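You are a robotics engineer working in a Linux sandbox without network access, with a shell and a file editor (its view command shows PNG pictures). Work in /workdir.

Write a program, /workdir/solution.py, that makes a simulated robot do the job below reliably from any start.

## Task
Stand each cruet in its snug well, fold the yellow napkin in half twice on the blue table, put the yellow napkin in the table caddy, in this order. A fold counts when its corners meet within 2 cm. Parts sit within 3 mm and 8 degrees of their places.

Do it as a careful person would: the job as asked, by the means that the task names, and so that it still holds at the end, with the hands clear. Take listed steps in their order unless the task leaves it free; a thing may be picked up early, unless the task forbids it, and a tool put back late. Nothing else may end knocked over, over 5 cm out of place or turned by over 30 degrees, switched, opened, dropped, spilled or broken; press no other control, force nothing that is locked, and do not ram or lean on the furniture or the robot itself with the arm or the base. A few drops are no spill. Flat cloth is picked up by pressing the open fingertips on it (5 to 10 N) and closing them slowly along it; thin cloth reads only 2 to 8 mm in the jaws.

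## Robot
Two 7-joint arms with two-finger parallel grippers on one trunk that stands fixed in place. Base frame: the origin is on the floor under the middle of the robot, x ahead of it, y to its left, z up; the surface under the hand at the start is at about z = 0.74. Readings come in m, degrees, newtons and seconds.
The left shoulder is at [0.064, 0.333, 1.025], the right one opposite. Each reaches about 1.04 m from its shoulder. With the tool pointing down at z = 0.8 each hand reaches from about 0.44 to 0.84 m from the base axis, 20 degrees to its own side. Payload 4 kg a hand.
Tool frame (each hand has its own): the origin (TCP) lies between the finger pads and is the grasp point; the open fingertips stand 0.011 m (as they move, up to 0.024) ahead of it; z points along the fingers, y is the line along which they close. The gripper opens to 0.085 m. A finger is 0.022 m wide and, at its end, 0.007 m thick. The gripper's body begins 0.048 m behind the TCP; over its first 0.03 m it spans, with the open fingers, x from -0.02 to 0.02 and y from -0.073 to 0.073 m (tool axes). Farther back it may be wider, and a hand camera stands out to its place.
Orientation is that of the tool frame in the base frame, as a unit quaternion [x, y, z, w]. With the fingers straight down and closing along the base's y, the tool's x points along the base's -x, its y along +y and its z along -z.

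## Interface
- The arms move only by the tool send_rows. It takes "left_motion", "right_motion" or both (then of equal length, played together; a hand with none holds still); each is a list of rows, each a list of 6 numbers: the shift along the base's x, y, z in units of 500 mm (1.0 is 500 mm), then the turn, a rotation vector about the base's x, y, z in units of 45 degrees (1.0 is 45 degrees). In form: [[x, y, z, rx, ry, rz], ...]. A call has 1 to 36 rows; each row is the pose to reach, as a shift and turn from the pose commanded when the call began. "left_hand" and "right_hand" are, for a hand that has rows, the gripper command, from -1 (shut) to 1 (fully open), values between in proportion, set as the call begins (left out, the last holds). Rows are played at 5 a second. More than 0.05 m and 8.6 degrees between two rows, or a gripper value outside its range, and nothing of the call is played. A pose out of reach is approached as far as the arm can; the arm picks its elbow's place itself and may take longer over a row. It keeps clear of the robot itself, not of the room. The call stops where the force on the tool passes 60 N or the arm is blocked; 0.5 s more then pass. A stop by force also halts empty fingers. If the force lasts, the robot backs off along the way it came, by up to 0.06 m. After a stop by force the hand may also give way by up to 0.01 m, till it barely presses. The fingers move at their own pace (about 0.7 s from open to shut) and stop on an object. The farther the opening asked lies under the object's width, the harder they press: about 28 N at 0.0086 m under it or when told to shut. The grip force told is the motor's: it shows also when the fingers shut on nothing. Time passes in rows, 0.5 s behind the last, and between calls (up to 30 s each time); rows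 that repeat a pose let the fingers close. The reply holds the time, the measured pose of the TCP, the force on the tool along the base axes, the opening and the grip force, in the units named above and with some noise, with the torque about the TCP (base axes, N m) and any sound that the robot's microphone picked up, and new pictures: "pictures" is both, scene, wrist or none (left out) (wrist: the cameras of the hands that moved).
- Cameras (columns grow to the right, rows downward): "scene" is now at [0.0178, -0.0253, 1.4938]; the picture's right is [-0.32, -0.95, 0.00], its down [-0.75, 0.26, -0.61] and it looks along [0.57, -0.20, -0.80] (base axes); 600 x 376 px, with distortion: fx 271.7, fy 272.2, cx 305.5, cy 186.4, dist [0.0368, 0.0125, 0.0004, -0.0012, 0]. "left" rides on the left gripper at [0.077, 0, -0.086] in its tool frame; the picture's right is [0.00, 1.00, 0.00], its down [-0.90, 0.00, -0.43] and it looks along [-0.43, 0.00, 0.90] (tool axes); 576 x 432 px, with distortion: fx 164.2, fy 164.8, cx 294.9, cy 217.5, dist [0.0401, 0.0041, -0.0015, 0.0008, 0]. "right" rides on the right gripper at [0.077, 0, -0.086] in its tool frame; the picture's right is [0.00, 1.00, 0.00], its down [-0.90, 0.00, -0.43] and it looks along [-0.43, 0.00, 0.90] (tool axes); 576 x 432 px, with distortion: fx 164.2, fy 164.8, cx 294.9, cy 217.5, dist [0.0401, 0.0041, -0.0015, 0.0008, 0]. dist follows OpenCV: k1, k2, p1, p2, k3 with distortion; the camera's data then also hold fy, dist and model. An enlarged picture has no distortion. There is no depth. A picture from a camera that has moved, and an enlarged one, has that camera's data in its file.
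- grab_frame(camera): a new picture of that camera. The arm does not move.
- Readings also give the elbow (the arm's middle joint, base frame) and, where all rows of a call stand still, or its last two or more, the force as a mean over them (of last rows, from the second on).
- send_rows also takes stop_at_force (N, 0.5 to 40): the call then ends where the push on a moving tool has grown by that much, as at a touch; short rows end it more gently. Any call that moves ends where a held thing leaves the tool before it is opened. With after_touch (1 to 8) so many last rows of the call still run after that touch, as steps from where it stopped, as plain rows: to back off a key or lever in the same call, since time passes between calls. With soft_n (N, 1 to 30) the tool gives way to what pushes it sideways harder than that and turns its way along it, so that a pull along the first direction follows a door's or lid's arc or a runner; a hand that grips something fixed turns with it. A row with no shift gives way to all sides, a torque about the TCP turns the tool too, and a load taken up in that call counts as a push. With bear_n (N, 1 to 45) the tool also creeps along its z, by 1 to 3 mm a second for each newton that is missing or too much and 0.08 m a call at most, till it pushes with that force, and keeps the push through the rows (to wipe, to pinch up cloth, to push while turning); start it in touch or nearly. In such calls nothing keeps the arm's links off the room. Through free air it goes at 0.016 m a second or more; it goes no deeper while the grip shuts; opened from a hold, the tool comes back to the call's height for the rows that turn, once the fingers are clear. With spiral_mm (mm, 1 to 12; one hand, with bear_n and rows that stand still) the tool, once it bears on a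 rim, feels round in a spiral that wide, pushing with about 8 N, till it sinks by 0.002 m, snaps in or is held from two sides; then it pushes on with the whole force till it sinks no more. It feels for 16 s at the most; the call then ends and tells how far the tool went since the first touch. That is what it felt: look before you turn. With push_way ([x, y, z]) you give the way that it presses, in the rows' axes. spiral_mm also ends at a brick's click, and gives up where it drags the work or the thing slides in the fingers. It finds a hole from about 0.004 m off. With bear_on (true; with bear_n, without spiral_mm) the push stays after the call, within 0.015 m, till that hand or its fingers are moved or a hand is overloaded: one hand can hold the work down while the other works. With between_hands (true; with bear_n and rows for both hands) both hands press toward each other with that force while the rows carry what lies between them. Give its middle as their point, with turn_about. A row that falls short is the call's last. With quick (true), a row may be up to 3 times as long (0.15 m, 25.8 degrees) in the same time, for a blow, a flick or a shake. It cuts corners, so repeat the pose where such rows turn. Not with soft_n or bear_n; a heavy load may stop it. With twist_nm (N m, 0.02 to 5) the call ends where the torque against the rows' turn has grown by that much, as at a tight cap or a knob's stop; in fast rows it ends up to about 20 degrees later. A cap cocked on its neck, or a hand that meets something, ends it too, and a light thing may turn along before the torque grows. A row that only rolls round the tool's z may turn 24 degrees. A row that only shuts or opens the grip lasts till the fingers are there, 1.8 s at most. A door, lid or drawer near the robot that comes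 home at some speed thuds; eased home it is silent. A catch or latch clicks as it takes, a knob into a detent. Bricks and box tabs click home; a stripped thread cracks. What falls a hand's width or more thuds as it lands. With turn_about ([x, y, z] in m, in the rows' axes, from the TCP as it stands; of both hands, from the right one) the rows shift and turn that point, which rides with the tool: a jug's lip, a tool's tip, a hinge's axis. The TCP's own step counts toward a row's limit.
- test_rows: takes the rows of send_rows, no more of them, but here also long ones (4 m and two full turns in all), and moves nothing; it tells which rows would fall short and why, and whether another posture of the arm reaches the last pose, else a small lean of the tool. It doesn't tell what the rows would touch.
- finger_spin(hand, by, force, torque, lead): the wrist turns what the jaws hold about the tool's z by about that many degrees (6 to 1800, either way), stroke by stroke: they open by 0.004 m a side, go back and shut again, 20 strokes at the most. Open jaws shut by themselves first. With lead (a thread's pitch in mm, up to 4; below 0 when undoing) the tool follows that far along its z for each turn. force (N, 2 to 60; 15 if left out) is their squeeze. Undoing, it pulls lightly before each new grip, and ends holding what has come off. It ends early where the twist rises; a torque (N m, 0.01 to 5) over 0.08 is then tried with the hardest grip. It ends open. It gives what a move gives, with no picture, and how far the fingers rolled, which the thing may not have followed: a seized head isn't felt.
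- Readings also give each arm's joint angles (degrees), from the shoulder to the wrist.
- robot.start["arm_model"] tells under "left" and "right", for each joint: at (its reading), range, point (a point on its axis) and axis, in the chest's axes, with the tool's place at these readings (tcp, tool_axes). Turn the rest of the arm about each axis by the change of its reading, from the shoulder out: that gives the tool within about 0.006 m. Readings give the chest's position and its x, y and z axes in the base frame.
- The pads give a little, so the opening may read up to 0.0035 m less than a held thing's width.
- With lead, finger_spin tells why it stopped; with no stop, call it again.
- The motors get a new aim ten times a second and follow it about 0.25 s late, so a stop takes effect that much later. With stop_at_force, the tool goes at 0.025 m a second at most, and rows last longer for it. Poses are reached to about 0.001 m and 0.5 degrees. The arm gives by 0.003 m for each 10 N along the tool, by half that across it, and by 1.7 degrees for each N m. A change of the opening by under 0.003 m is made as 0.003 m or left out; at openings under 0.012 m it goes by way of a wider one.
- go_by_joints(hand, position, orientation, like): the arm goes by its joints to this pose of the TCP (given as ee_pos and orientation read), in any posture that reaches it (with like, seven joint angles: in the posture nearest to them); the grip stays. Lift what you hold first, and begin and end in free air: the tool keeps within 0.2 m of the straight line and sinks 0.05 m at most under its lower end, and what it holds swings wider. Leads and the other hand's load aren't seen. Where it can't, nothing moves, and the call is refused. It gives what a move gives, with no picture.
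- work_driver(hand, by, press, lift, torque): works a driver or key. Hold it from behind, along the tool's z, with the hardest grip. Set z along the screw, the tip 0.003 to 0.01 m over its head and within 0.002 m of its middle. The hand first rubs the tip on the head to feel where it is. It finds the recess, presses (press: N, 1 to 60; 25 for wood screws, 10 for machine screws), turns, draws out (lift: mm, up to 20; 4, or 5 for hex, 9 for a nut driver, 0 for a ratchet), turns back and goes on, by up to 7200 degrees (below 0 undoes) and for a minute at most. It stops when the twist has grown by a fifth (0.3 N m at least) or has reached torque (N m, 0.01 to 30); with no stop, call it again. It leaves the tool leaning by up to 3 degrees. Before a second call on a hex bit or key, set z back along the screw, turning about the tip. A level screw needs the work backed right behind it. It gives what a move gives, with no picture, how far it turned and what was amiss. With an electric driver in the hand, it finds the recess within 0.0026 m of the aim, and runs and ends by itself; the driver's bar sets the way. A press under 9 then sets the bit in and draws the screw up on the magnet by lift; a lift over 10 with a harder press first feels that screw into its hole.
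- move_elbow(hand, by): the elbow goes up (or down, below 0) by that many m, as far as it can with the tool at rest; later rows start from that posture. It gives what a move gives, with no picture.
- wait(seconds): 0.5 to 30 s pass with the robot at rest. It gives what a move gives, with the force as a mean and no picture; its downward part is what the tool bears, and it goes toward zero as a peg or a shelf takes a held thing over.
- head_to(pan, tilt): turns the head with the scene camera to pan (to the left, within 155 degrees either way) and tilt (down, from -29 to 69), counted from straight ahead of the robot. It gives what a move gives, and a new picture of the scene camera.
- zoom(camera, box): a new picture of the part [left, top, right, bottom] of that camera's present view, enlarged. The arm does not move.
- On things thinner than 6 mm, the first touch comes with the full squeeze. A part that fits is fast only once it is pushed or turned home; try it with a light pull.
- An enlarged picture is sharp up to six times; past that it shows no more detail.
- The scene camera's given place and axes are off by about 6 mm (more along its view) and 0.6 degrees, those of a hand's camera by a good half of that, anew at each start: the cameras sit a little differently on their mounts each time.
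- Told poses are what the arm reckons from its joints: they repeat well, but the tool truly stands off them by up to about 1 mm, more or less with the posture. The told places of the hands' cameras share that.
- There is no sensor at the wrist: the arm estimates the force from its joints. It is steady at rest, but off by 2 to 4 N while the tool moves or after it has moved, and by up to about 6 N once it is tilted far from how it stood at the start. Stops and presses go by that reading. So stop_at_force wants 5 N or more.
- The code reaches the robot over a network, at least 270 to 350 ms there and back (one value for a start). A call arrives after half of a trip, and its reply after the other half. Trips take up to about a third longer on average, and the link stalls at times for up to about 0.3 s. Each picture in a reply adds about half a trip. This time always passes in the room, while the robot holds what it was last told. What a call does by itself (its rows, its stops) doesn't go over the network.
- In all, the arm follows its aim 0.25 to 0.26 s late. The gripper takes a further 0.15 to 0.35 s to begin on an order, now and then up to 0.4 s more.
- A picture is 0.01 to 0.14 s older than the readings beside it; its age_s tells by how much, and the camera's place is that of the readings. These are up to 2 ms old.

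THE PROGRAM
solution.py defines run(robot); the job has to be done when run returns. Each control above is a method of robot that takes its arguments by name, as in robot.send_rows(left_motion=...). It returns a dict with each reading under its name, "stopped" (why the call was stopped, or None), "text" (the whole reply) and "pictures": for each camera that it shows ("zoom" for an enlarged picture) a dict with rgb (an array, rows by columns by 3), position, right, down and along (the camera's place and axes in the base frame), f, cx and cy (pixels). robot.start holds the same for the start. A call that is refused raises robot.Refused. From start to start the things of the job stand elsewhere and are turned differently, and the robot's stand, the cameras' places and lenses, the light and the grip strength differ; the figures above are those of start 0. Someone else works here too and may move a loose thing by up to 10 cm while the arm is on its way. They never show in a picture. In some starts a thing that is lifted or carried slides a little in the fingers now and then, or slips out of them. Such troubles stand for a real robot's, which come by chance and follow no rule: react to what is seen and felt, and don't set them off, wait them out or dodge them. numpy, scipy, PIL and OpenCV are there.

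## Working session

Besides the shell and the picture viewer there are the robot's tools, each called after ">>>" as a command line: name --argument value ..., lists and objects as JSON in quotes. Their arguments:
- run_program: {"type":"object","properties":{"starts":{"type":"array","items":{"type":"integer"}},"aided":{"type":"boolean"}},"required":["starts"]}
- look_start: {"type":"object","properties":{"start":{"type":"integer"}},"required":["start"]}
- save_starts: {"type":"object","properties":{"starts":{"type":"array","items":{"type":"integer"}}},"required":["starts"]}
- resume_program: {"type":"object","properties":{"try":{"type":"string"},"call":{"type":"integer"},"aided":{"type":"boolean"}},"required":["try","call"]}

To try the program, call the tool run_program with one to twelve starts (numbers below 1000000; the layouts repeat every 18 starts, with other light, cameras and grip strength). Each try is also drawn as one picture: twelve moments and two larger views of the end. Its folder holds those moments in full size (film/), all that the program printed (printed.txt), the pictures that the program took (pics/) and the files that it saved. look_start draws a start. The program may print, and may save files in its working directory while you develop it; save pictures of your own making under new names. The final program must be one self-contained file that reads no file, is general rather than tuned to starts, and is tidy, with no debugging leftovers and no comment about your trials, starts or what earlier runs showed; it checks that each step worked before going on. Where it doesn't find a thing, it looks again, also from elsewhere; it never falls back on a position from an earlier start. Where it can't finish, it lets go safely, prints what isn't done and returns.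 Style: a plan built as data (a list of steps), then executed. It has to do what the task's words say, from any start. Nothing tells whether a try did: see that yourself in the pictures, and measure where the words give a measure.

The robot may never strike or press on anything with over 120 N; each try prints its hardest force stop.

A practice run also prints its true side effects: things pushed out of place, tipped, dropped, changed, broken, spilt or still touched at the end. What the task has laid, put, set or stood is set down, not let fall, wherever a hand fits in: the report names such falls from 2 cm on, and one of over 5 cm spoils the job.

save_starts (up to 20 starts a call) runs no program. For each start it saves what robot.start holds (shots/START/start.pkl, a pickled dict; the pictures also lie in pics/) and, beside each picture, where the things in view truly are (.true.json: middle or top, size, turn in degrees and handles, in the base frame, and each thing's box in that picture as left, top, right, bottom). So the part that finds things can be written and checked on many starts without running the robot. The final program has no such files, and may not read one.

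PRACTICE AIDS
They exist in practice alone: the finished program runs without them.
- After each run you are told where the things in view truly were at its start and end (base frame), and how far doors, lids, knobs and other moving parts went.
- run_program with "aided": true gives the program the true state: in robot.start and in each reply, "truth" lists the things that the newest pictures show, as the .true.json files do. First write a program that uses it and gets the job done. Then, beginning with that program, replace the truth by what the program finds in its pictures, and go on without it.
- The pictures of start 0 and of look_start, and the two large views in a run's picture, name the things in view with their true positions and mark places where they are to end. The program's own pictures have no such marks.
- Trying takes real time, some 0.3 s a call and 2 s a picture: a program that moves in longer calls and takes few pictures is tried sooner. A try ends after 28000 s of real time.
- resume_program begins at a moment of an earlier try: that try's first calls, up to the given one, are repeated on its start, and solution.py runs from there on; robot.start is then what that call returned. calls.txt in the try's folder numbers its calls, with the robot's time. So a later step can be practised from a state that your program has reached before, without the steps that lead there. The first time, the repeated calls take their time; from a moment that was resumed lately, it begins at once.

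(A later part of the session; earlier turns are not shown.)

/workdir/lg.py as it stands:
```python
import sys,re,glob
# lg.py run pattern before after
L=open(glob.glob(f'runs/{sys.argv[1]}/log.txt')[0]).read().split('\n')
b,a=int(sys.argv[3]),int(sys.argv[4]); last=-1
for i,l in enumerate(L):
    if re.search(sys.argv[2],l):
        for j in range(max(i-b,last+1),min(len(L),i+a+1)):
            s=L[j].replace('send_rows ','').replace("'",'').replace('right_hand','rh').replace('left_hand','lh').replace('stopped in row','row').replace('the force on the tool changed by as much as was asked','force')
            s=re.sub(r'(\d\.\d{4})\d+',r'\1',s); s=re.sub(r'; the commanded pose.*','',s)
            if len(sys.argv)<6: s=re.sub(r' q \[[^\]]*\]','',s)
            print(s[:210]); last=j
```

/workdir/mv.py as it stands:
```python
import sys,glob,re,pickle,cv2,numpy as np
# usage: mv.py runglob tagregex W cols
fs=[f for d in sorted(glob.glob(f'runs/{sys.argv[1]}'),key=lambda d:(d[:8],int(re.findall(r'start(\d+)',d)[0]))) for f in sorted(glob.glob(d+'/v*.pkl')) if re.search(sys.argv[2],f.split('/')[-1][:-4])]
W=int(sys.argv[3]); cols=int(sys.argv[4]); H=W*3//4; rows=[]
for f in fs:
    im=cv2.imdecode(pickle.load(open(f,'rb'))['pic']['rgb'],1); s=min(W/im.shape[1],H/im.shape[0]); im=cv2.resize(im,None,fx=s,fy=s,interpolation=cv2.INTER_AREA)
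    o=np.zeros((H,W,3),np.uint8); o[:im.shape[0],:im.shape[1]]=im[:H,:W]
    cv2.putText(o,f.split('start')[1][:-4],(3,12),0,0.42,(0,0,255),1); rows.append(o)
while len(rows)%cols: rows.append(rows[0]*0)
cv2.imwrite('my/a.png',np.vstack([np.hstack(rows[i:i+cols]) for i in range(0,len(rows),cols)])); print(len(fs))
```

>>> run_program --starts '[0,1,2,3,4,5]' --aided true

```text
start 0: the program ran to its end; ended at 895 s after 237 calls; force stops 0; side effects: cruet herb broken; picture: runs/033_start0/film.png
truly, at the start (base frame, m): table caddy middle [0.61, 0.027, 0.753], turned -91.0 degrees; oil cruet middle [0.687, -0.572, 0.798], turned 10.0 degrees; vinegar cruet middle [0.732, -0.641, 0.793], turned -144.0 degrees; mustard cruet middle [0.613, -0.571, 0.776], turned 31.0 degrees; salt cruet middle [0.618, -0.639, 0.782], turned -41.0 degrees; pepper cruet middle [0.552, -0.595, 0.779], turned -15.0 degrees; herb cruet middle [0.484, -0.691, 0.77], turned -21.0 degrees; yellow napkin middle [0.66, -0.336, 0.749], its own corners [[0.79, -0.19, 0.741], [0.648, -0.19, 0.741], [0.512, -0.48, 0.741], [0.683, -0.476, 0.741]], 48% lying open; blue table top [0.813, -0.26, 0.74], turned -90.0 degrees; table caddy top [0.577, 0.028, 0.747], turned -91.0 degrees; cork tray middle [0.628, -0.61, 0.747], turned -90.0 degrees
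truly, at the end (base frame, m): table caddy middle [0.61, 0.027, 0.753], turned -91.0 degrees; oil cruet middle [0.687, -0.572, 0.798], turned 10.0 degrees; vinegar cruet middle [0.732, -0.641, 0.793], turned -144.0 degrees; mustard cruet middle [0.613, -0.571, 0.776], turned 31.0 degrees; salt cruet middle [0.618, -0.639, 0.782], turned -41.0 degrees; pepper cruet middle [0.552, -0.595, 0.779], turned -15.0 degrees; herb cruet middle [-22.782, -9.513, -59.98], turned 158.0 degrees; yellow napkin middle [0.658, -0.336, 0.748], its own corners [[0.786, -0.184, 0.741], [0.621, -0.181, 0.741], [0.512, -0.48, 0.741], [0.683, -0.478, 0.741]], 51% lying open; blue table top [0.813, -0.26, 0.74], turned -90.0 degrees; table caddy top [0.577, 0.028, 0.747], turned -91.0 degrees; cork tray middle [0.628, -0.61, 0.747], turned -90.0 degrees
stand cruet 1 of 6 in its well: the herb cruet slipped out of the fingers
stand cruet 1 of 6 in its well: the hand does not get the herb cruet over its place
while letting go: the hand does not get the herb cruet over its place
stand cruet 1 of 6 in its well: the herb cruet is no longer where it was
stand cruet 1 of 6 in its well: the herb cruet was not grasped
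stand cruet 1 of 6 in its well: not found: herb
stand cruet 1 of 6 in its well: the herb cruet is no longer where it was
stand cruet 1 of 6 in its well: the herb cruet is no longer where it was
stand cruet 1 of 6 in its well: not found: herb
Not done: stand cruet 1 of 6 in its well; stand cruet 2 of 6 in its well; stand cruet 3 of 6 in its well; stand cruet 4 of 6 in its well; stand cruet 5 of 6 in its well; stand cruet 6 of 6 in its well

start 1: the program ran to its end; ended at 526 s after 221 calls; force stops 0; side effects: none; picture: runs/033_start1/film.png
truly, at the start (base frame, m): table caddy middle [0.687, 0.049, 0.753], turned 0.0 degrees; oil cruet middle [0.696, -0.572, 0.798], turned -94.0 degrees; vinegar cruet middle [0.69, -0.652, 0.793], turned -94.0 degrees; mustard cruet middle [0.616, -0.566, 0.776], turned -94.0 degrees; salt cruet middle [0.643, -0.622, 0.782], turned -2.0 degrees; pepper cruet middle [0.538, -0.601, 0.779], turned -118.0 degrees; herb cruet middle [0.567, -0.671, 0.776], turned 74.0 degrees; yellow napkin middle [0.655, -0.335, 0.749], its own corners [[0.786, -0.189, 0.741], [0.643, -0.189, 0.741], [0.507, -0.478, 0.741], [0.68, -0.474, 0.741]], 47% lying open; blue table top [0.813, -0.26, 0.74], turned -90.0 degrees; table caddy top [0.687, 0.015, 0.747], turned 0.0 degrees; cork tray middle [0.613, -0.606, 0.747], turned -94.0 degrees
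truly, at the end (base frame, m): table caddy middle [0.687, 0.049, 0.753], turned 0.0 degrees; oil cruet middle [0.571, 0.164, 0.799], turned -159.0 degrees; vinegar cruet middle [0.629, 0.164, 0.794], turned -71.0 degrees; mustard cruet middle [0.682, 0.163, 0.777], turned -69.0 degrees; salt cruet middle [0.729, 0.164, 0.783], turned 51.0 degrees; pepper cruet middle [0.772, 0.164, 0.78], turned -89.0 degrees; herb cruet middle [0.809, 0.163, 0.777], turned 141.0 degrees; yellow napkin middle [0.655, -0.336, 0.748], its own corners [[0.786, -0.188, 0.741], [0.643, -0.189, 0.741], [0.51, -0.478, 0.741], [0.676, -0.476, 0.741]], 47% lying open; table caddy top [0.687, 0.015, 0.747], turned 0.0 degrees
truly, parts that move: radio tuning knob turns from 0 (shut) to 270 (open) degrees: 0 at the start, 0 to 0 on the way, 0 at the end; radio volume knob turns from 0 (shut) to 270 (open) degrees: 0 at the start, 0 to 0 on the way, 0 at the end; right buffet top drawer slides from 0 (shut) to 290 (open) mm: 0 at the start, 0 to 0 on the way, 0 at the end
stand cruet 2 of 6 in its well: the pepper cruet slipped out of the fingers
stand cruet 4 of 6 in its well: the mustard cruet slipped out of the fingers
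stand cruet 6 of 6 in its well: the oil cruet slipped out of the fingers
Done: the cruets stand in their wells and the folded napkin lies in the caddy.

start 2: the program ran to its end; ended at 907 s after 357 calls; force stops 0; side effects: none; picture: runs/033_start2/film.png
truly, at the start (base frame, m): table caddy middle [0.612, -0.044, 0.753], turned -88.0 degrees; oil cruet middle [0.665, -0.692, 0.798], turned -123.0 degrees; vinegar cruet middle [0.677, -0.759, 0.793], turned -2.0 degrees; mustard cruet middle [0.578, -0.67, 0.776], turned -90.0 degrees; salt cruet middle [0.429, -0.674, 0.776], turned -113.0 degrees; pepper cruet middle [0.487, -0.761, 0.779], turned -2.0 degrees; herb cruet middle [0.598, -0.734, 0.776], turned -51.0 degrees; yellow napkin middle [0.559, -0.448, 0.749], its own corners [[0.651, -0.274, 0.741], [0.508, -0.31, 0.741], [0.45, -0.62, 0.741], [0.617, -0.576, 0.741]], 47% lying open; blue table top [0.763, -0.36, 0.74], turned -90.0 degrees; table caddy top [0.579, -0.046, 0.747], turned -88.0 degrees; cork tray middle [0.578, -0.71, 0.747], turned -90.0 degrees
truly, at the end (base frame, m): table caddy middle [0.615, -0.041, 0.753], turned -88.0 degrees; oil cruet middle [0.728, 0.078, 0.799], turned -35.0 degrees; vinegar cruet middle [0.728, 0.02, 0.794], turned -84.0 degrees; mustard cruet middle [0.73, -0.032, 0.777], turned -175.0 degrees; salt cruet middle [0.735, -0.078, 0.783], turned -80.0 degrees; pepper cruet middle [0.732, -0.122, 0.78], turned 123.0 degrees; herb cruet middle [0.733, -0.16, 0.777], turned -71.0 degrees; yellow napkin middle [0.559, -0.448, 0.749], its own corners [[0.651, -0.274, 0.741], [0.508, -0.31, 0.741], [0.45, -0.62, 0.741], [0.617, -0.576, 0.741]], 47% lying open; blue table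 top [0.763, -0.36, 0.74], turned -90.0 degrees; table caddy top [0.582, -0.042, 0.747], turned -88.0 degrees; blue t-shirt middle [1.019, 0.016, 0.773], its own corners (two of the hem, then the upper outer ends) [[0.954, 0.014, 0.741], [1.008, 0.01, 0.741], [1.055, -0.082, 0.741], [0.966, 0.089, 0.741]], the middle of its top edge [1.086, 0.004, 0.742], 18% lying open; coffee jug middle [0.877, 0.3, 0.975], turned 0.0 degrees; radio tuning knob middle [0.999, 0.241, 0.956], turned to 0.0 degrees (shut 0.0, open 270.0)
truly, parts that move: radio tuning knob turns from 0 (shut) to 270 (open) degrees: 0 at the start, 0 to 0 on the way, 0 at the end; radio volume knob turns from 0 (shut) to 270 (open) degrees: 0 at the start, 0 to 0 on the way, 0 at the end
stand cruet 1 of 6 in its well: the herb cruet slipped out of the fingers
stand cruet 3 of 6 in its well: the salt cruet slipped out of the fingers
stand cruet 4 of 6 in its well: the mustard cruet has shifted in the fingers
stand cruet 4 of 6 in its well: the mustard cruet is no longer where it was
stand cruet 4 of 6 in its well: the mustard cruet slipped out of the fingers
stand cruet 5 of 6 in its well: the vinegar cruet slipped out of the fingers
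stand cruet 5 of 6 in its well: the vinegar cruet is no longer where it was
stand cruet 5 of 6 in its well: the vinegar cruet slipped out of the fingers
stand cruet 6 of 6 in its well: the oil cruet did not go into its well
Done: the cruets stand in their wells and the folded napkin lies in the caddy.

start 3: the program ran to its end; ended at 536 s after 236 calls; force stops 0; side effects: none; picture: runs/033_start3/film.png
truly, at the start (base frame, m): table caddy middle [0.658, -0.036, 0.753], turned 12.0 degrees; oil cruet middle [0.679, -0.676, 0.798], turned -97.0 degrees; vinegar cruet middle [0.659, -0.766, 0.793], turned -76.0 degrees; mustard cruet middle [0.6, -0.666, 0.776], turned -97.0 degrees; salt cruet middle [0.505, -0.65, 0.782], turned -77.0 degrees; pepper cruet middle [0.628, -0.609, 0.773], turned 49.0 degrees; herb cruet middle [0.511, -0.736, 0.776], turned -97.0 degrees; yellow napkin middle [0.602, -0.414, 0.749], its own corners [[0.707, -0.247, 0.741], [0.564, -0.273, 0.741], [0.477, -0.578, 0.741], [0.649, -0.547, 0.741]], 47% lying open; blue table top [0.763, -0.36, 0.74], turned -90.0 degrees; table caddy top [0.665, -0.068, 0.747], turned 12.0 degrees; cork tray middle [0.595, -0.706, 0.747], turned -97.0 degrees
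truly, at the end (base frame, m): table caddy middle [0.656, -0.038, 0.753], turned 13.0 degrees; oil cruet middle [0.517, 0.05, 0.799], turned -31.0 degrees; vinegar cruet middle [0.574, 0.063, 0.794], turned -13.0 degrees; mustard cruet middle [0.625, 0.074, 0.777], turned -24.0 degrees; salt cruet middle [0.671, 0.083, 0.783], turned -12.0 degrees; pepper cruet middle [0.714, 0.094, 0.78], turned 104.0 degrees; herb cruet middle [0.749, 0.102, 0.777], turned -22.0 degrees; yellow napkin middle [0.601, -0.414, 0.749], its own corners [[0.707, -0.247, 0.741], [0.564, -0.273, 0.741], [0.477, -0.578, 0.741], [0.651, -0.546, 0.741]], 47% lying open; table caddy top [0.664, -0.07, 0.747], turned 13.0 degrees
truly, parts that move: radio tuning knob turns from 0 (shut) to 270 (open) degrees: 0 at the start, 0 to 0 on the way, 0 at the end; radio volume knob turns from 0 (shut) to 270 (open) degrees: 0 at the start, 0 to 0 on the way, 0 at the end; right buffet top drawer slides from 0 (shut) to 290 (open) mm: 0 at the start, 0 to 0 on the way, 0 at the end
stand cruet 2 of 6 in its well: the pepper cruet slipped out of the fingers
stand cruet 2 of 6 in its well: the pepper cruet has shifted in the fingers
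stand cruet 4 of 6 in its well: the mustard cruet is no longer where it was
stand cruet 4 of 6 in its well: the mustard cruet slipped out of the fingers
stand cruet 6 of 6 in its well: the oil cruet slipped out of the fingers
Done: the cruets stand in their wells and the folded napkin lies in the caddy.

start 4: the program ran to its end; ended at 469 s after 148 calls; force stops 0; side effects: none; picture: runs/033_start4/film.png
truly, at the start (base frame, m): table caddy middle [0.666, 0.079, 0.753], turned -94.0 degrees; oil cruet middle [0.708, -0.57, 0.798], turned -90.0 degrees; vinegar cruet middle [0.616, -0.654, 0.793], turned -71.0 degrees; mustard cruet middle [0.601, -0.578, 0.776], turned 17.0 degrees; salt cruet middle [0.775, -0.702, 0.776], turned -100.0 degrees; pepper cruet middle [0.7, -0.647, 0.779], turned -110.0 degrees; herb cruet middle [0.506, -0.512, 0.77], turned 63.0 degrees; yellow napkin middle [0.591, -0.334, 0.749], its own corners [[0.703, -0.172, 0.741], [0.56, -0.191, 0.741], [0.459, -0.492, 0.741], [0.631, -0.468, 0.741]], 47% lying open; blue table top [0.813, -0.26, 0.74], turned -90.0 degrees; table caddy top [0.633, 0.081, 0.747], turned -94.0 degrees; cork tray middle [0.628, -0.61, 0.747], turned -90.0 degrees
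truly, at the end (base frame, m): table caddy middle [0.666, 0.079, 0.753], turned -94.0 degrees; oil cruet middle [0.708, -0.57, 0.798], turned -90.0 degrees; vinegar cruet middle [0.616, -0.654, 0.793], turned -71.0 degrees; mustard cruet middle [0.601, -0.578, 0.776], turned 17.0 degrees; salt cruet middle [0.775, -0.702, 0.776], turned -100.0 degrees; pepper cruet middle [0.7, -0.647, 0.779], turned -110.0 degrees; herb cruet middle [0.506, -0.512, 0.77], turned 63.0 degrees; yellow napkin middle [0.594, -0.333, 0.748], its own corners [[0.683, -0.159, 0.741], [0.57, -0.175, 0.741], [0.461, -0.49, 0.741], [0.651, -0.474, 0.741]], 49% lying open; blue table top [0.813, -0.26, 0.74], turned -90.0 degrees; table caddy top [0.633, 0.081, 0.747], turned -94.0 degrees; cork tray middle [0.628, -0.61, 0.747], turned -90.0 degrees
stand cruet 1 of 6 in its well: the salt cruet is no longer where it was
stand cruet 1 of 6 in its well: the salt cruet is no longer where it was
stand cruet 1 of 6 in its well: the salt cruet is no longer where it was
stand cruet 1 of 6 in its well: the salt cruet was not grasped
stand cruet 1 of 6 in its well: the salt cruet was not grasped
stand cruet 1 of 6 in its well: the salt cruet is no longer where it was
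stand cruet 1 of 6 in its well: the salt cruet was not grasped
stand cruet 1 of 6 in its well: the salt cruet is no longer where it was
Not done: stand cruet 1 of 6 in its well; stand cruet 2 of 6 in its well; stand cruet 3 of 6 in its well; stand cruet 4 of 6 in its well; stand cruet 5 of 6 in its well; stand cruet 6 of 6 in its well

start 5: the program ran to its end; ended at 563 s after 238 calls; force stops 0; side effects: none; picture: runs/033_start5/film.png
truly, at the start (base frame, m): table caddy middle [0.631, -0.041, 0.753], turned -88.0 degrees; oil cruet middle [0.674, -0.697, 0.798], turned 51.0 degrees; vinegar cruet middle [0.662, -0.781, 0.793], turned 142.0 degrees; mustard cruet middle [0.603, -0.684, 0.776], turned -93.0 degrees; salt cruet middle [0.581, -0.783, 0.782], turned -155.0 degrees; pepper cruet middle [0.553, -0.702, 0.779], turned 148.0 degrees; herb cruet middle [0.485, -0.76, 0.776], turned -151.0 degrees; yellow napkin middle [0.559, -0.442, 0.749], its own corners [[0.68, -0.286, 0.741], [0.531, -0.298, 0.741], [0.422, -0.596, 0.741], [0.593, -0.578, 0.741]], 48% lying open; blue table top [0.763, -0.36, 0.74], turned -90.0 degrees; table caddy top [0.597, -0.042, 0.747], turned -88.0 degrees; cork tray middle [0.601, -0.724, 0.747], turned -93.0 degrees
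truly, at the end (base frame, m): table caddy middle [0.631, -0.041, 0.753], turned -88.0 degrees; oil cruet middle [0.741, 0.08, 0.799], turned 155.0 degrees; vinegar cruet middle [0.743, 0.022, 0.794], turned -121.0 degrees; mustard cruet middle [0.745, -0.03, 0.777], turned 35.0 degrees; salt cruet middle [0.747, -0.077, 0.783], turned -24.0 degrees; pepper cruet middle [0.749, -0.12, 0.78], turned 72.0 degrees; herb cruet middle [0.751, -0.159, 0.777], turned -86.0 degrees; yellow napkin middle [0.559, -0.441, 0.748], its own corners [[0.68, -0.286, 0.741], [0.531, -0.298, 0.741], [0.423, -0.596, 0.741], [0.592, -0.578, 0.741]], 47% lying open; blue table top [0.763, -0.36, 0.74], turned -90.0 degrees; table caddy top [0.597, -0.042, 0.747], turned -88.0 degrees; blue t-shirt middle [1.019, 0.016, 0.773], its own corners (two of the hem, then the upper outer ends) [[0.954, 0.014, 0.741], [1.008, 0.01, 0.741], [1.055, -0.082, 0.741], [0.966, 0.089, 0.741]], the middle of its top edge [1.086, 0.004, 0.742], 18% lying open; coffee jug middle [0.877, 0.3, 0.975], turned 0.0 degrees; radio tuning knob middle [0.999, 0.241, 0.956], turned to 0.0 degrees (shut 0.0, open 270.0)
truly, parts that move: radio tuning knob turns from 0 (shut) to 270 (open) degrees: 0 at the start, 0 to 0 on the way, 0 at the end; radio volume knob turns from 0 (shut) to 270 (open) degrees: 0 at the start, 0 to 0 on the way, 0 at the end; right buffet top drawer slides from 0 (shut) to 290 (open) mm: 0 at the start, 0 to 0 on the way, 0 at the end
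stand cruet 2 of 6 in its well: the pepper cruet slipped out of the fingers
stand cruet 4 of 6 in its well: the mustard cruet slipped out of the fingers
stand cruet 6 of 6 in its well: the oil cruet slipped out of the fingers
Done: the cruets stand in their wells and the folded napkin lies in the caddy.
```

```bash
cd /workdir; grep -E "^(R |match|sight|refit|PLAN)" runs/033_start4/log.txt | cut -c1-260 | head -30; echo; python lg.py 033_start0 "R DROPPED" 1 62 | grep -v "zoom right survey" | cut -c1-230 | head -60
```

```text
match mustard 1.15 Stance(foot=array([ 0.6006, -0.5772,  0.7466]), axis=array([-0.0001,  0.    ,  1.    ])) False err [-0.4  0.8  0.6]
match pepper 1.11 Stance(foot=array([ 0.7   , -0.6464,  0.7469]), axis=array([-0.0001,  0.    ,  1.    ])) False err [-0.   0.6  0.9]
match oil 1.07 Stance(foot=array([ 0.7075, -0.569 ,  0.7469]), axis=array([-0.0003, -0.0002,  1.    ])) False err [-0.6  1.   1.4]
match herb 0.94 Stance(foot=array([ 0.5053, -0.5107,  0.7403]), axis=array([-0.0001, -0.    ,  1.    ])) False err [-0.7  1.3  0.3]
match vinegar 0.83 Stance(foot=array([ 0.6155, -0.6535,  0.7459]), axis=array([-0.0003,  0.    ,  1.    ])) False err [-0.5  0.5  0.4]
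match salt 0.81 Stance(foot=array([ 0.5866, -0.4439,  0.7547]), axis=array([0.0282, 0.999 , 0.0343])) False err [-187.4  294.1  -20.1]
match salt 0.79 Stance(foot=array([ 0.641 , -0.438 ,  0.7507]), axis=array([-0.1324,  0.9682,  0.2121])) False err [-138.8  298.8  -17.7]
match salt 0.78 Stance(foot=array([ 0.6417, -0.4629,  0.7525]), axis=array([-0.0891,  0.9926,  0.0826])) False err [-136.5  274.9  -20.5]
match salt 0.78 Stance(foot=array([ 0.583 , -0.4709,  0.7605]), axis=array([ 0.0914,  0.9882, -0.1233])) True err [-188.7  266.7  -20. ]
match salt 0.72 Stance(foot=array([ 0.6373, -0.4113,  0.7562]), axis=array([-0.1299,  0.9567,  0.2606])) False err [-142.4  325.1  -10.5]
match salt 0.7 Stance(foot=array([ 0.6327, -0.3885,  0.7638]), axis=array([ 0.1619, -0.9565, -0.2425])) False err [-136.4  279.1  -20.9]
match salt 0.67 Stance(foot=array([ 0.6981, -0.6489,  0.746 ]), axis=array([-0.0002,  0.0002,  1.    ])) True err [-76.9  53.1   6. ]
R choice salt lying room [92] at [588, -408, 765] yaw 88 tilt -20 lean 0 stands at 68 {'name': 'salt cruet', 'centre': [0.775, -0.702, 0.776], 'size': [0.031, 0.031, 0.072], 'yaw': -100.0, 'tilt': 0, 'foot_top_z': [0.74, 0.812]}
sight salt 0.73 0.55 [-2.2539 -3.4633  0.3562] err [-189.3  290.6  -20.1]
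R FAIL stand cruet 1 of 6 in its well the salt cruet is no longer where it was
match salt 0.86 Stance(foot=array([ 0.5898, -0.4178,  0.749 ]), axis=array([-0.1464, -0.9697,  0.1957])) False err [-190.4  249.3  -19.9]
match salt 0.81 Stance(foot=array([ 0.5737, -0.2557,  0.7584]), axis=array([ 0.3403,  0.9399, -0.0269])) False err [-189.   480.2  -18.6]
match salt 0.79 Stance(foot=array([ 0.6306, -0.2994,  0.7566]), axis=array([ 0.0168, -0.9814,  0.1911])) False err [-143.7  367.3  -12.5]
match salt 0.79 Stance(foot=array([ 0.6307, -0.3613,  0.7685]), axis=array([ 0.1515, -0.9476, -0.2812])) False err [-138.9  306.6  -17.6]
match salt 0.74 Stance(foot=array([ 0.6394, -0.4029,  0.7524]), axis=array([ 0.0033, -0.9997,  0.0236])) False err [-135.4  263.2  -22.8]
match salt 0.71 Stance(foot=array([ 0.4849, -0.4106,  0.7461]), axis=array([-0.0001, -0.0001,  1.    ])) False err [-290.1  291.4    6.1]
match salt 0.69 Stance(foot=array([ 0.4798, -0.4394,  0.746 ]), axis=array([-0.0001, -0.    ,  1.    ])) False err [-295.2  262.6    6. ]
match salt 0.66 Stance(foot=array([ 0.5973, -0.5748,  0.7451]), axis=array([-0.0001,  0.0001,  1.    ])) True err [-177.7  127.2    5.1]
match salt 0.65 Stance(foot=array([ 0.525 , -0.3158,  0.7459]), axis=array([-0.0002,  0.0002,  1.    ])) False err [-250.   386.2    5.9]
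R choice salt lying room [19] at [585, -451, 765] yaw -99 tilt -10 lean 0 stands at 69 {'name': 'salt cruet', 'centre': [0.775, -0.702, 0.776], 'size': [0.031, 0.031, 0.072], 'yaw': -100.0, 'tilt': 0, 'foot_top_z': [0.74, 0.812]}
sight salt 0.86 0.55 [-2.1281 -4.7946  1.1353] err [-192.   244.2  -19.9]
R FAIL stand cruet 1 of 6 in its well the salt cruet is no longer where it was
match salt 0.89 Stance(foot=array([ 0.5846, -0.2563,  0.7691]), axis=array([ 0.1195,  0.963 , -0.2414])) False err [-186.1  480.4  -15.6]
match salt 0.87 Stance(foot=array([ 0.628 , -0.2375,  0.7561]), axis=array([ 0.0088,  0.9996, -0.0278])) False err [-146.7  500.5  -20.9]
match salt 0.81 Stance(foot=array([ 0.6344, -0.3998,  0.7629]), axis=array([-0.0873,  0.9913,  0.0983])) False err [-143.7  337.9   -9.6]

42 t 134.4 {rh: -1.0} right [0.5058, -0.5921, 0.8597] F [0.9, 0.6, 0.3] gap 0.0 
R DROPPED herb [488, -678, 860]
43 wait t 136.3 {seconds: 1.0} 
R FAIL stand cruet 1 of 6 in its well the herb cruet slipped out of the fingers
44 t 137.5 {} left [0.3199, 0.4196, 1.1001] F [0.4, -0.6, -0.9] gap 0.0852 right [0.5058, -0.5919, 0.9304] F [1.1, -0.1, -2.2] gap 0.0 
45 go_by_joints t 143.0 {hand: right} right [0.4381, -0.4072, 0.9758] F [1.2, -0.1, -1.3] gap 0.0 
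47 go_by_joints t 149.4 {hand: right} right [0.3799, -0.5199, 1.0141] F [1.3, 1.8, 0.0] gap 0.0 
49 go_by_joints t 156.0 {hand: right} right [0.3119, -0.6262, 0.976] F [-1.2, 1.6, -0.2] gap 0.0 
match herb 0.77 Stance(foot=array([ 0.4955, -0.6346,  0.7519]), axis=array([-0.9979,  0.0418, -0.0489])) False err [-1.5 -0.3 -0.6]
match herb 0.6 Stance(foot=array([ 0.5496, -0.5957,  0.7453]), axis=array([-0.0002,  0.    ,  1.    ])) True err [82.6 37.3 24.3]
R choice herb lying room [67] at [453, -633, 766] yaw 178 tilt -30 lean 0 stands at 63 {name: herb cruet, centre: [0.467, -0.633, 0.751], size: [0.021, 0.021, 0.06], yaw: 88.0, tilt: 90, foot_top_z: [0.739, 0.7
51 go_by_joints t 171.1 {hand: right} right [0.3485, -0.5472, 0.9297] F [-0.2, 0.4, 0.4] gap 0.0 
52 t 173.2 {rh: 1.0} right [0.3485, -0.5472, 0.9296] F [-0.2, 0.3, 0.3] gap 0.0852 
53 zoom right herb_fallen
sight herb 0.83 0.86 [-0.1797 -0.3731 -0.8707] err [-1.7 -0.6 -0.6]
54 go_by_joints t 179.7 {hand: right} right [0.4504, -0.6326, 0.9301] F [0.7, 1.6, -0.5] gap 0.0852 
55 t 181.8 {rh: -0.1764} right [0.4497, -0.6334, 0.8251] F [2.0, 0.3, 0.9] gap 0.0356 
56 zoom right herb_near
refit herb 0.78 [ 0.413  -0.6805 -0.0538] err [-1.2 -1.3 -0.6]
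57 t 186.0 {stop_at_force: 9} right [0.4543, -0.634, 0.7654] F [0.3, 0.3, 0.2] gap 0.0356 
58 zoom right herb_open
refit herb 0.83 [ 0.4863 -0.4691 -0.0482] err [-0.8 -1.8 -0.7]
59 t 188.2 {rh: -1.0} right [0.454, -0.6338, 0.7664] F [0.8, -0.1, 1.6] gap 0.0204 
60 zoom right herb_held
refit herb 0.82 [ 0.1105 -2.0194 -0.0028] err [-0.1 -2.3  0.4]
R choice herb held room [25] at [524, -52, 789] yaw 47 tilt 61 lean 0 stands at 61 {name: herb cruet, centre: [0.466, -0.634, 0.75], size: [0.021, 0.021, 0.06], yaw: 87.0, tilt: 90, foot_top_z: [0.739, 0.762]}
61 t 191.4 {} right [0.4541, -0.6334, 0.9693] F [-0.3, 0.8, -1.0] gap 0.0204 
refused swing 20
refused swing 0
refused swing -20
62 t 197.5 {} right [0.4957, -0.2781, 0.9698] F [-0.9, 0.0, -0.4] gap 0.0204 
63 t 198.5 {} right [0.4956, -0.2786, 0.9695] F [-0.9, -0.2, -0.1] gap 0.0204 
R FAIL stand cruet 1 of 6 in its well the hand does not get the herb cruet over its place
R choice herb held room [25] at [524, -52, 789] yaw 47 tilt 61 lean 0 stands at 61 {name: herb cruet, centre: [0.505, -0.269, 0.951], size: [0.021, 0.021, 0.06], yaw: -93.0, tilt: 42, foot_top_z: [0.919, 0.983]
64 t 200.1 {} right [0.4956, -0.2786, 0.9695] F [-0.9, -0.1, -0.1] gap 0.0204 
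refused swing 20
refused swing 0
refused swing -20
65 t 202.2 {} right [0.4956, -0.2786, 0.9695] F [-1.0, -0.1, -0.1] gap 0.0204 
66 t 203.3 {} right [0.4956, -0.2786, 0.9695] F [-1.0, -0.2, -0.1] gap 0.0204 
R choice herb held room [66] at [457, -634, 766] yaw 177 tilt -20 lean 0 stands at 61 {name: herb cruet, centre: [0.505, -0.269, 0.951], size: [0.021, 0.021, 0.06], yaw: -93.0, tilt: 42, foot_top_z: [0.919, 0.9
67 go_by_joints t 216.1 {hand: right} right [0.349, -0.5478, 0.9302] F [1.4, -0.1, -1.9] gap 0.0204 
68 t 217.5 {} right [0.3478, -0.5482, 0.9248] F [-0.2, 2.3, -0.2] gap 0.0204 
69 t 219.7 {rh: 1.0} right [0.3479, -0.5482, 0.9248] F [-0.1, 2.4, 0.1] gap 0.0852 
      heard: crash
70 zoom right herb_fallen
R FAIL stand cruet 1 of 6 in its well the herb cruet is no longer where it was
71 t 221.3 {} left [0.32, 0.4196, 1.1001] F [0.9, -1.0, -0.4] gap 0.0852 right [0.3478, -0.5478, 0.93] F [0.6, -0.1, -0.4] gap 0.0852 
72 go_by_joints t 226.3 {hand: right} right [0.4436, -0.4462, 0.976] F [0.5, -0.7, -0.8] gap 0.0852 
74 go_by_joints t 232.6 {hand: right} right [0.3762, -0.5527, 1.0147] F [2.5, -0.2, -0.3] gap 0.0852 
76 go_by_joints t 239.1 {hand: right} right [0.2999, -0.6544, 0.9761] F [-0.6, 1.8, 0.0] gap 0.0852 
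78 go_by_joints t 258.5 {hand: right} right [0.5083, -0.4638, 0.9759] F [0.7, 1.4, 0.8] gap 0.0852 
80 go_by_joints t 264.5 {hand: right} right [0.4464, -0.5737, 1.0152] F [1.8, -1.8, -2.4] gap 0.0852 
82 go_by_joints t 270.7 {hand: right} right [0.3754, -0.6789, 0.976] F [0.5, -1.3, -0.8] gap 0.0852 
84 go_by_joints t 287.8 {hand: right} right [0.7294, -0.476, 0.9759] F [1.1, -0.3, -1.9] gap 0.0852 
```

```bash
cd /workdir; for s in 1 2 3 5; do echo == $s; grep -E "^(R |refused|LOWERED)" runs/033_start$s/log.txt | sed -e "s/{'name.*'centre'/c/; s/'size': [^]]*\],//; s/'foot_top.*//" -e 's/stand cruet . of 6 in its well//' | cut -c1-170 | grep -v "^LOWERED .* -\?0.000" | head -48; done
```

```text
== 1
R slide herb [-0.5 -0.3 -0.2] -0.2 0.84 0.81 true [-0.9 -0.2  0.8] tilt 0
LOWERED herb 0.0
R DROPPED pepper [547, -564, 860]
R FAIL  the pepper cruet slipped out of the fingers
R slide pepper [ 0.1  0.1 -0.1] -0.1 0.9 0.75 true [-0.3  0.6 -1.3] tilt 0
R slide salt [-0.5 -0.4  3.2] 0.7 0.96 0.81 true [-1.2  0.2 -1. ] tilt 0
R DROPPED mustard [596, -156, 860]
R FAIL  the mustard cruet slipped out of the fingers
R slide mustard [ 0.2  0.3 -0.2] -0.3 0.89 0.85 true [-0.9  0.9 -1. ] tilt 1
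R slide vinegar [1.8 0.5 0.7] -2.4 0.8 0.86 true [-0.1  1.2  0.5] tilt 0
R DROPPED oil [675, -502, 860]
R FAIL  the oil cruet slipped out of the fingers
R choice oil lying room [191] at [672, -422, 769] yaw 73 tilt -20 lean 0 stands at 70 c: [0.675, -0.404, 0.763],  'yaw': -16.0, 'tilt': 90, 
R choice oil held room [13] at [611, -27, 783] yaw 14 tilt 70 lean 0 stands at 70 c: [0.676, -0.405, 0.763],  'yaw': -16.0, 'tilt': 90, 
R slide oil [-0.3 -0.1  0.1] -0.1 0.88 0.9 true [-1.   0.1  0.4] tilt 0
== 2
R DROPPED herb [599, -691, 870]
R FAIL  the herb cruet slipped out of the fingers
R slide herb [0.4 0.1 0.5] 0.4 0.88 0.83 true [ 0.6  0.3 -1.7] tilt 0
LOWERED herb 0.0013
R slide pepper [2.1 0.4 2.5] 1.4 0.68 0.66 true [1.6 3.1 0.5] tilt 0
LOWERED pepper 0.0175
R DROPPED salt [436, -660, 860]
R FAIL  the salt cruet slipped out of the fingers
R choice salt lying room [28] at [409, -615, 763] yaw -4 tilt -20 lean 0 stands at 70 c: [0.404, -0.615, 0.755],  'yaw': -96.0, 'tilt': 90, 
R choice salt held room [12] at [536, -47, 786] yaw 47 tilt 71 lean 0 stands at 71 c: [0.404, -0.615, 0.755],  'yaw': -94.0, 'tilt': 90, 
R slide salt [ 0.6 -0.8 -0.2] 0.1 0.77 0.79 true [1.  3.5 0.4] tilt 180
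LOWERED salt 0.0161
R slide mustard [ 0.9  1.2 -0.8] -0.3 0.9 0.6 true [  2.1 -19.6   6.8] tilt 117
R FAIL  the mustard cruet has shifted in the fingers
R choice mustard held room [44] at [539, -109, 795] yaw 25 tilt 22 lean 0 stands at 22 c: [0.73, -0.053, 0.83],  'yaw': -14.0, 'tilt': 117, 
R FAIL  the mustard cruet is no longer where it was
R choice mustard lying room [25] at [524, -117, 770] yaw 26 tilt -30 lean 0 stands at 63 c: [0.515, -0.121, 0.765],  'yaw': -64.0, 'tilt': 90, 
R choice mustard held room [23] at [530, -42, 787] yaw 17 tilt 65 lean 0 stands at 65 c: [0.514, -0.12, 0.765],  'yaw': -64.0, 'tilt': 90, 
R FAIL  the mustard cruet slipped out of the fingers
R choice mustard lying room [8] at [552, -137, 769] yaw 162 tilt -10 lean 0 stands at 69 c: [0.551, -0.138, 0.765],  'yaw': -109.0, 'tilt': 90, 
R choice mustard held room [18] at [532, -44, 784] yaw 47 tilt 65 lean 0 stands at 65 c: [0.552, -0.137, 0.765],  'yaw': -108.0, 'tilt': 90, 
refused swing 20
R slide mustard [ 1.2 -0.2  0.2] -0.1 0.91 0.83 true [1.9 1.6 0.7] tilt 0
LOWERED mustard 0.018
R DROPPED vinegar [678, -724, 920]
R FAIL  the vinegar cruet slipped out of the fingers
R FAIL  the vinegar cruet is no longer where it was
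R FAIL  the vinegar cruet slipped out of the fingers
R choice vinegar lying room [45] at [723, -589, 766] yaw 133 tilt -20 lean 0 stands at 68 c: [0.715, -0.58, 0.76],  'yaw': -144.0, 'tilt': 90, 
R choice vinegar held room [13] at [534, -46, 782] yaw 47 tilt 68 lean 0 stands at 68 c: [0.715, -0.58, 0.76],  'yaw': -150.0, 'tilt': 90, 
refused swing 20
R slide vinegar [-0.7 -0.4 -0. ] -0.1 0.85 0.81 true [1.2 0.9 0.2] tilt 0
LOWERED vinegar 0.0158
R slide oil [ 1.5 -0.1  0.7] -0.0 0.93 0.9 true [2.5 0.7 1.6] tilt 0
LOWERED oil 0.0185
R FAIL  the oil cruet did not go into its well
R choice oil held room [41] at [526, -111, 795] yaw 26 tilt 30 lean 0 stands at 30 c: [0.729, 0.065, 0.82],  'yaw': -35.0, 'tilt': 2, 
R slide oil [ 0.6 -1.1  0.4] 0.0 0.93 0.9 true [1.6 0.  1.1] tilt 1
LOWERED oil 0.0165
== 3
R slide herb [-1.2  1.   0.5] -0.2 0.78 0.79 true [ 1.6  1.  -0.4] tilt 0
R DROPPED pepper [626, -591, 860]
R FAIL  the pepper cruet slipped out of the fingers
R slide pepper [-5.3 -2.5 -1.1] 5.7 0.65 0.72 true [ 1.4  0.6 -3.1] tilt 3
R FAIL  the pepper cruet has shifted in the fingers
R choice pepper held room [44] at [601, -123, 796] yaw 21 tilt 22 lean 0 stands at 22 c: [0.714, 0.095, 0.822],  'yaw': 103.0, 'tilt': 3, 
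R slide pepper [-0.2  0.1 -0.4] 0.2 0.75 0.82 true [ 2.8 -0.5 -0. ] tilt 0
LOWERED pepper 0.0
R slide salt [-0.7  1.3  0.2] -0.1 0.77 0.79 true [ 2.2  1.2 -0.7] tilt 0
LOWERED salt 0.017
R FAIL  the mustard cruet is no longer where it was
R DROPPED mustard [617, -629, 860]
R FAIL  the mustard cruet slipped out of the fingers
R slide mustard [-0.2  1.   0.3] -0.3 0.89 0.85 true [ 2.6  0.7 -0.2] tilt 0
R slide vinegar [-0.7  0.7  0.5] -0.3 0.94 0.88 true [1.8 0.6 0.6] tilt 0
R DROPPED oil [666, -639, 860]
R FAIL  the oil cruet slipped out of the fingers
R slide oil [-1.2  0.5  0.5] -0.0 0.85 0.82 true [2.1 1.  0.2] tilt 0
== 5
R slide herb [-0.9 -0.1 -0.7] -0.3 0.89 0.79 true [ 2.4 -0.2  0.2] tilt 0
R DROPPED pepper [587, -607, 860]
R FAIL  the pepper cruet slipped out of the fingers
R choice pepper lying room [58] at [575, -530, 770] yaw -63 tilt 0 lean 0 stands at 99 c: [0.58, -0.526, 0.754],  'yaw': -152.0, 'tilt': 90, 
R choice pepper held room [23] at [556, -112, 771] yaw 24 tilt 10 lean 0 stands at 100 c: [0.578, -0.527, 0.754],  'yaw': -153.0, 'tilt': 90, 
R choice pepper lying room [43] at [562, -109, 773] yaw 27 tilt -20 lean 0 stands at 70 c: [0.556, -0.111, 0.76],  'yaw': -66.0, 'tilt': 90, 
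R choice pepper held room [13] at [547, -53, 787] yaw 46 tilt 70 lean 0 stands at 70 c: [0.554, -0.11, 0.76],  'yaw': -63.0, 'tilt': 90, 
R slide pepper [-0.7 -0.7 -5.6] -1.5 0.74 0.7 true [ 2.   5.2 -1.3] tilt 180
LOWERED pepper 0.0179
R slide salt [-0.2  0.6 -1.4] 0.4 0.89 0.73 true [ 0.4  2.5 -2.6] tilt 0
LOWERED salt 0.0013
R DROPPED mustard [615, -625, 890]
R FAIL  the mustard cruet slipped out of the fingers
R slide mustard [-1.1  2.6  2.4] -0.6 0.96 0.88 true [ 0.5  2.  -0.8] tilt 2
LOWERED mustard 0.0013
R slide vinegar [-0.9  1.6  0.4] -0.1 0.88 0.81 true [1.6 3.1 0.2] tilt 0
LOWERED vinegar 0.0178
R DROPPED oil [684, -283, 860]
R FAIL  the oil cruet slipped out of the fingers
R slide oil [ 3.2 -1.   2.1] 0.3 0.88 0.72 true [ 2.   1.3 -5.9] tilt 0
LOWERED oil 0.0058
```

```bash
cd /workdir; for s in 2 5 1; do echo == $s; grep -E "^(calibrated|sight|refit|SEAT|LOWERED|PLAN|track)" runs/033_start$s/log.txt | sed -E 's/(\.[0-9]{2})[0-9]+/\1/g' | cut -c1-150 | awk 'NR==1 || /vinegar|oil|track/' | tail -22 | head -22; grep calibrated runs/033_start$s/log.txt | cut -c1-250; done; python mv.py "033_start[25]" "(salt_(fallen|slide|stood|hover)|pepper_(fallen|slide|stood|hover))" 320 5
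```

```text
== 2
LOWERED vinegar 0.01
SEAT vinegar [-7.47 -3.88 -0.69]
sight vinegar 0.78 0.72 [ 2.32 -0.31 -0.00] err [ 1.  -1.9  0.5]
PLAN oil 0.00 30
sight oil 1.17 0.93 [-1.42  1.08 -0.03] err [ 0.3 -0.5 -0.2]
refit oil 0.96 [-0.70  1.85  -0.03] err [-0.4  1.3 -0.2]
refit oil 0.9 [-0.29  0.78 -0.07] err [-0.7  2.1 -0.3]
refit oil 0.89 [ 0.69  2.03 -0.06] err [-0.7  2.4 -0.3]
track False [-0.00  0.00 -2.15 ] 0.21
track True [-0.00 -0.00  0.36] 1.0
LOWERED oil 0.01
SEAT oil [ 7.09 -7.56 18.99]
PLAN oil 0.00 30
sight oil 1.09 0.93 [ 2.92 -0.79 -0.05] err [1.7 0.4 0.4]
refit oil 0.99 [-2.08  0.35 -0.07] err [-0.4  0.8  0.4]
refit oil 0.75 [-1.08 -0.19 -0.12] err [-1.5  0.6  0.2]
refit oil 0.77 [-1.24  0.46 -0.13] err [-1.7  0.2  0.2]
track False [ 0.00 -0.00  1.96] 0.33
track True [0.01   0.00 0.62] 1.0
LOWERED oil 0.01
SEAT oil [-0.97 -0.34 -0.65]
sight oil 1.09 0.75 [ 2.18 -0.72  0.00] err [ 0.1 -1.3  0.5]
calibrated Caddy(x=np.float64(0.6126207765302207), y=np.float64(-0.04299545079769586), yaw=np.float64(271.4078989162988)) [-1.3303  2.2927 -3.4119 -4.8025 -6.5439 -0.8805] 0.9166666666666666
== 5
sight vinegar 1.03 0.73 [-0.09  1.80 -0.04] err [-1.9 -0.2  0. ]
refit vinegar 0.99 [-0.66   1.75 -0.07] err [-2.5  1.6 -0. ]
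refit vinegar 0.86 [-0.28   0.11 -0.06] err [-2.8  1.7 -0.1]
refit vinegar 0.9 [-0.24 -0.00 -0.04 ] err [-2.8  1.6 -0.1]
track False [-0.00  0.00 -2.18] 1.0
LOWERED vinegar 0.01
SEAT vinegar [ 0.29 -1.59  0.21]
sight vinegar 0.82 0.77 [-0.39  1.66  0.00] err [-1.3 -1.5  0.5]
PLAN oil 0.00 30
sight oil 1.14 0.9 [-1.20  1.05 -0.09] err [-2.  -0.5  0.4]
refit oil 0.97 [ 0.44  1.62 -0.06] err [-1.5  1.1  0.3]
refit oil 0.87 [-0.32  0.29 -0.10] err [-1.8  1.4  0.2]
refit oil 0.86 [-0.19  0.41 -0.04] err [-1.7  1.6  0.3]
PLAN oil 0.00 30
sight oil 1.09 0.91 [-0.24    0.39  -0.13] err [-2.7 -0.6  1.1]
refit oil 0.97 [-0.79  1.43 -0.08] err [-3.5  0.9  1. ]
refit oil 0.78 [-0.13 -0.13 -0.13] err [-3.6  0.7  0.9]
refit oil 0.74 [-0.29  0.88 -0.11] err [-2.8  0.7  0.9]
track False [-0.00  -0.00  1.34] 1.0
LOWERED oil 0.00
SEAT oil [0.08 0.08 5.68]
sight oil 1.19 0.84 [ 0.12  0.62  -0.02] err [-1.7 -0.5  0.5]
calibrated Caddy(x=np.float64(0.6294825241264191), y=np.float64(-0.03990950051565891), yaw=np.float64(271.5967556669539)) [ -5.122    0.8624  -0.4691 -11.3083  -6.0117 -12.9851] 0.9166666666666666
== 1
track False [0.00 0.00 0.63] 1.0
LOWERED vinegar -0.00
SEAT vinegar [ 0.20  0.42 -0.06]
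sight vinegar 0.84 0.8 [1.30 0.52 0.02] err [ 2.2 -0.4  0.5]
PLAN oil 0.01 30
sight oil 1.01 0.86 [-0.64  0.51 -0.01] err [ 1.3 -2.  -0.3]
refit oil 0.97 [-1.02  0.98   0.05] err [ 0.3 -1.  -0.2]
refit oil 0.83 [ 0.14 -0.22  0.08] err [ 0.4 -1.2 -0.1]
refit oil 0.87 [ 0.07 -0.65   0.13] err [ 0.4 -1.6 -1.1]
sight oil 1.14 0.93 [-0.25 -0.13 -0.42] err [ 1.9 -1.8 -0.6]
refit oil 0.7 [-0.53   0.41  0.09] err [ 1.4 -1.4 -0.5]
refit oil 0.65 [-0.52 -0.41  0.11] err [ 0.8 -1.8 -0.4]
refit oil 0.6 [ 0.09 -0.95  0.03] err [ 0.5 -1.3 -0.5]
PLAN oil 0.01 30
sight oil 1.06 0.9 [-0.54 -0.82 -0.07] err [ 1.5 -1.6  0.4]
refit oil 0.96 [-1.05  0.38 -0.01] err [ 0.4 -1.2  0.4]
refit oil 0.88 [0.00 0.13 0.05] err [ 0.4 -1.1  0.5]
refit oil 0.87 [ 0.39 -0.37  0.06] err [ 0.8 -0.6  0.5]
track False [ 0.     -0.00  0.03] 1.0
LOWERED oil 0.00
SEAT oil [-0.31  0.48   0.06]
sight oil 0.99 0.86 [ 1.03 -0.17  0.01] err [ 1.9 -0.9  0.5]
calibrated Caddy(x=np.float64(0.6867284398782428), y=np.float64(0.048746555478946046), yaw=np.float64(-0.2234266970709388)) [ 1.8856 -3.6647 -2.3414 -2.371   5.4015 -3.6906] 0.8722222222222222
17
```

View /workdir/my/a.png

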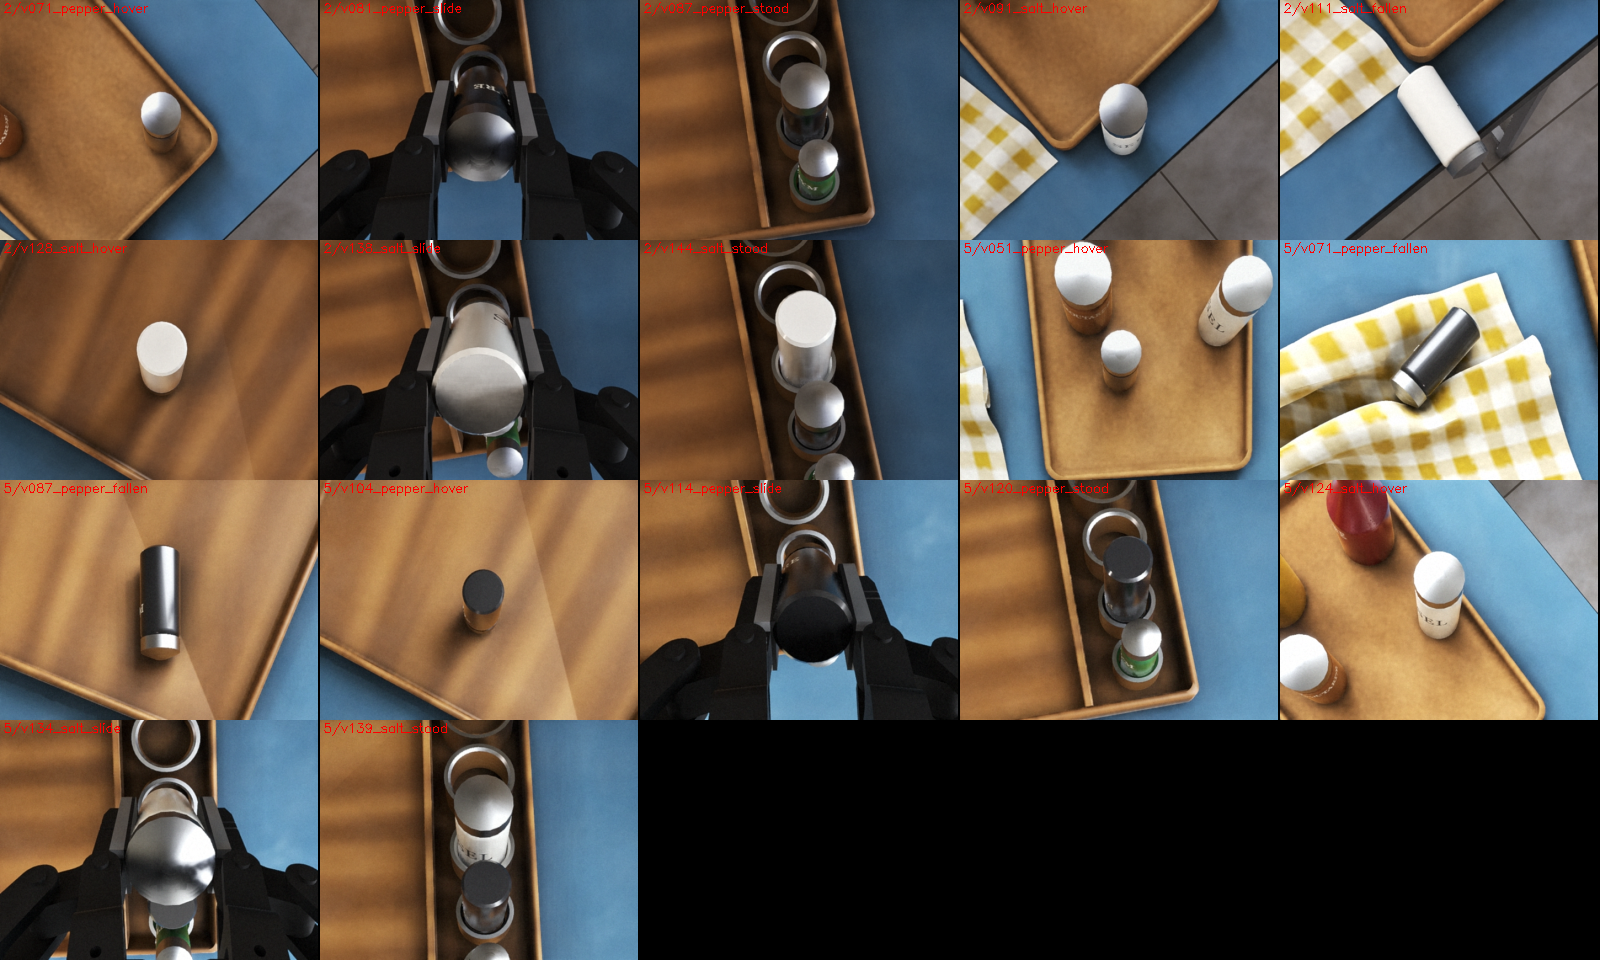

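```bash
cd /workdir; python lg.py 033_start2 "shifted" 12 2 | cut -c1-200 | head -20; python mv.py "033_start2" "v1[4-6].*mustard" 320 5; cp my/a.png my/b.png; python mv.py "033_start4" "v0[0-4].*(survey|salt|table)" 320 5;  python -c "
import cv2,numpy as np
a=cv2.imread('my/a.png');b=cv2.imread('my/b.png');cv2.imwrite('my/a.png',np.vstack([b[:480],a[:480]]))"
```

```text
151 t 372.3 {stop_at_force: 9} right [0.5771, -0.6687, 0.793] F [2.7, -0.2, 0.5] gap 0.05 
152 zoom right mustard_open
refit mustard 0.9 [-0.3925  0.3237  0.0829] err [-0.9  2.2 -0.2]
153 t 374.7 {rh: -1.0} right [0.577, -0.6688, 0.7935] F [2.8, 0.0, 0.8] gap 0.0356 
154 zoom right mustard_held
refit mustard 0.9 [0.6419 1.6744 0.051 ] err [-0.9  2.5 -0.2]
155 t 380.7 {} right [0.7277, -0.1419, 0.8804] F [0.3, -3.2, 1.2] gap 0.0356 
156 zoom right mustard_well
track False [-0.0014  0.0024 -1.1483] 0.95
157 t 383.7 {} right [0.7304, -0.0332, 0.841] F [-0.7, 2.3, 5.4] gap 0.0356 
158 zoom right mustard_slide
R slide mustard [ 0.9  1.2 -0.8] -0.3 0.9 0.6 true [  2.1 -19.6   6.8] tilt 117
R FAIL stand cruet 4 of 6 in its well the mustard cruet has shifted in the fingers
R choice mustard held room [44] at [539, -109, 795] yaw 25 tilt 22 lean 0 stands at 22 {name: mustard cruet, centre: [0.73, -0.053, 0.83], size: [0.036, 0.036, 0.06], yaw: -14.0, tilt: 117, foot_top_z
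159 t 387.8 {} right [0.5387, -0.1109, 0.8583] F [1.7, 0.2, 0.0] gap 0.0356 
7
13
```

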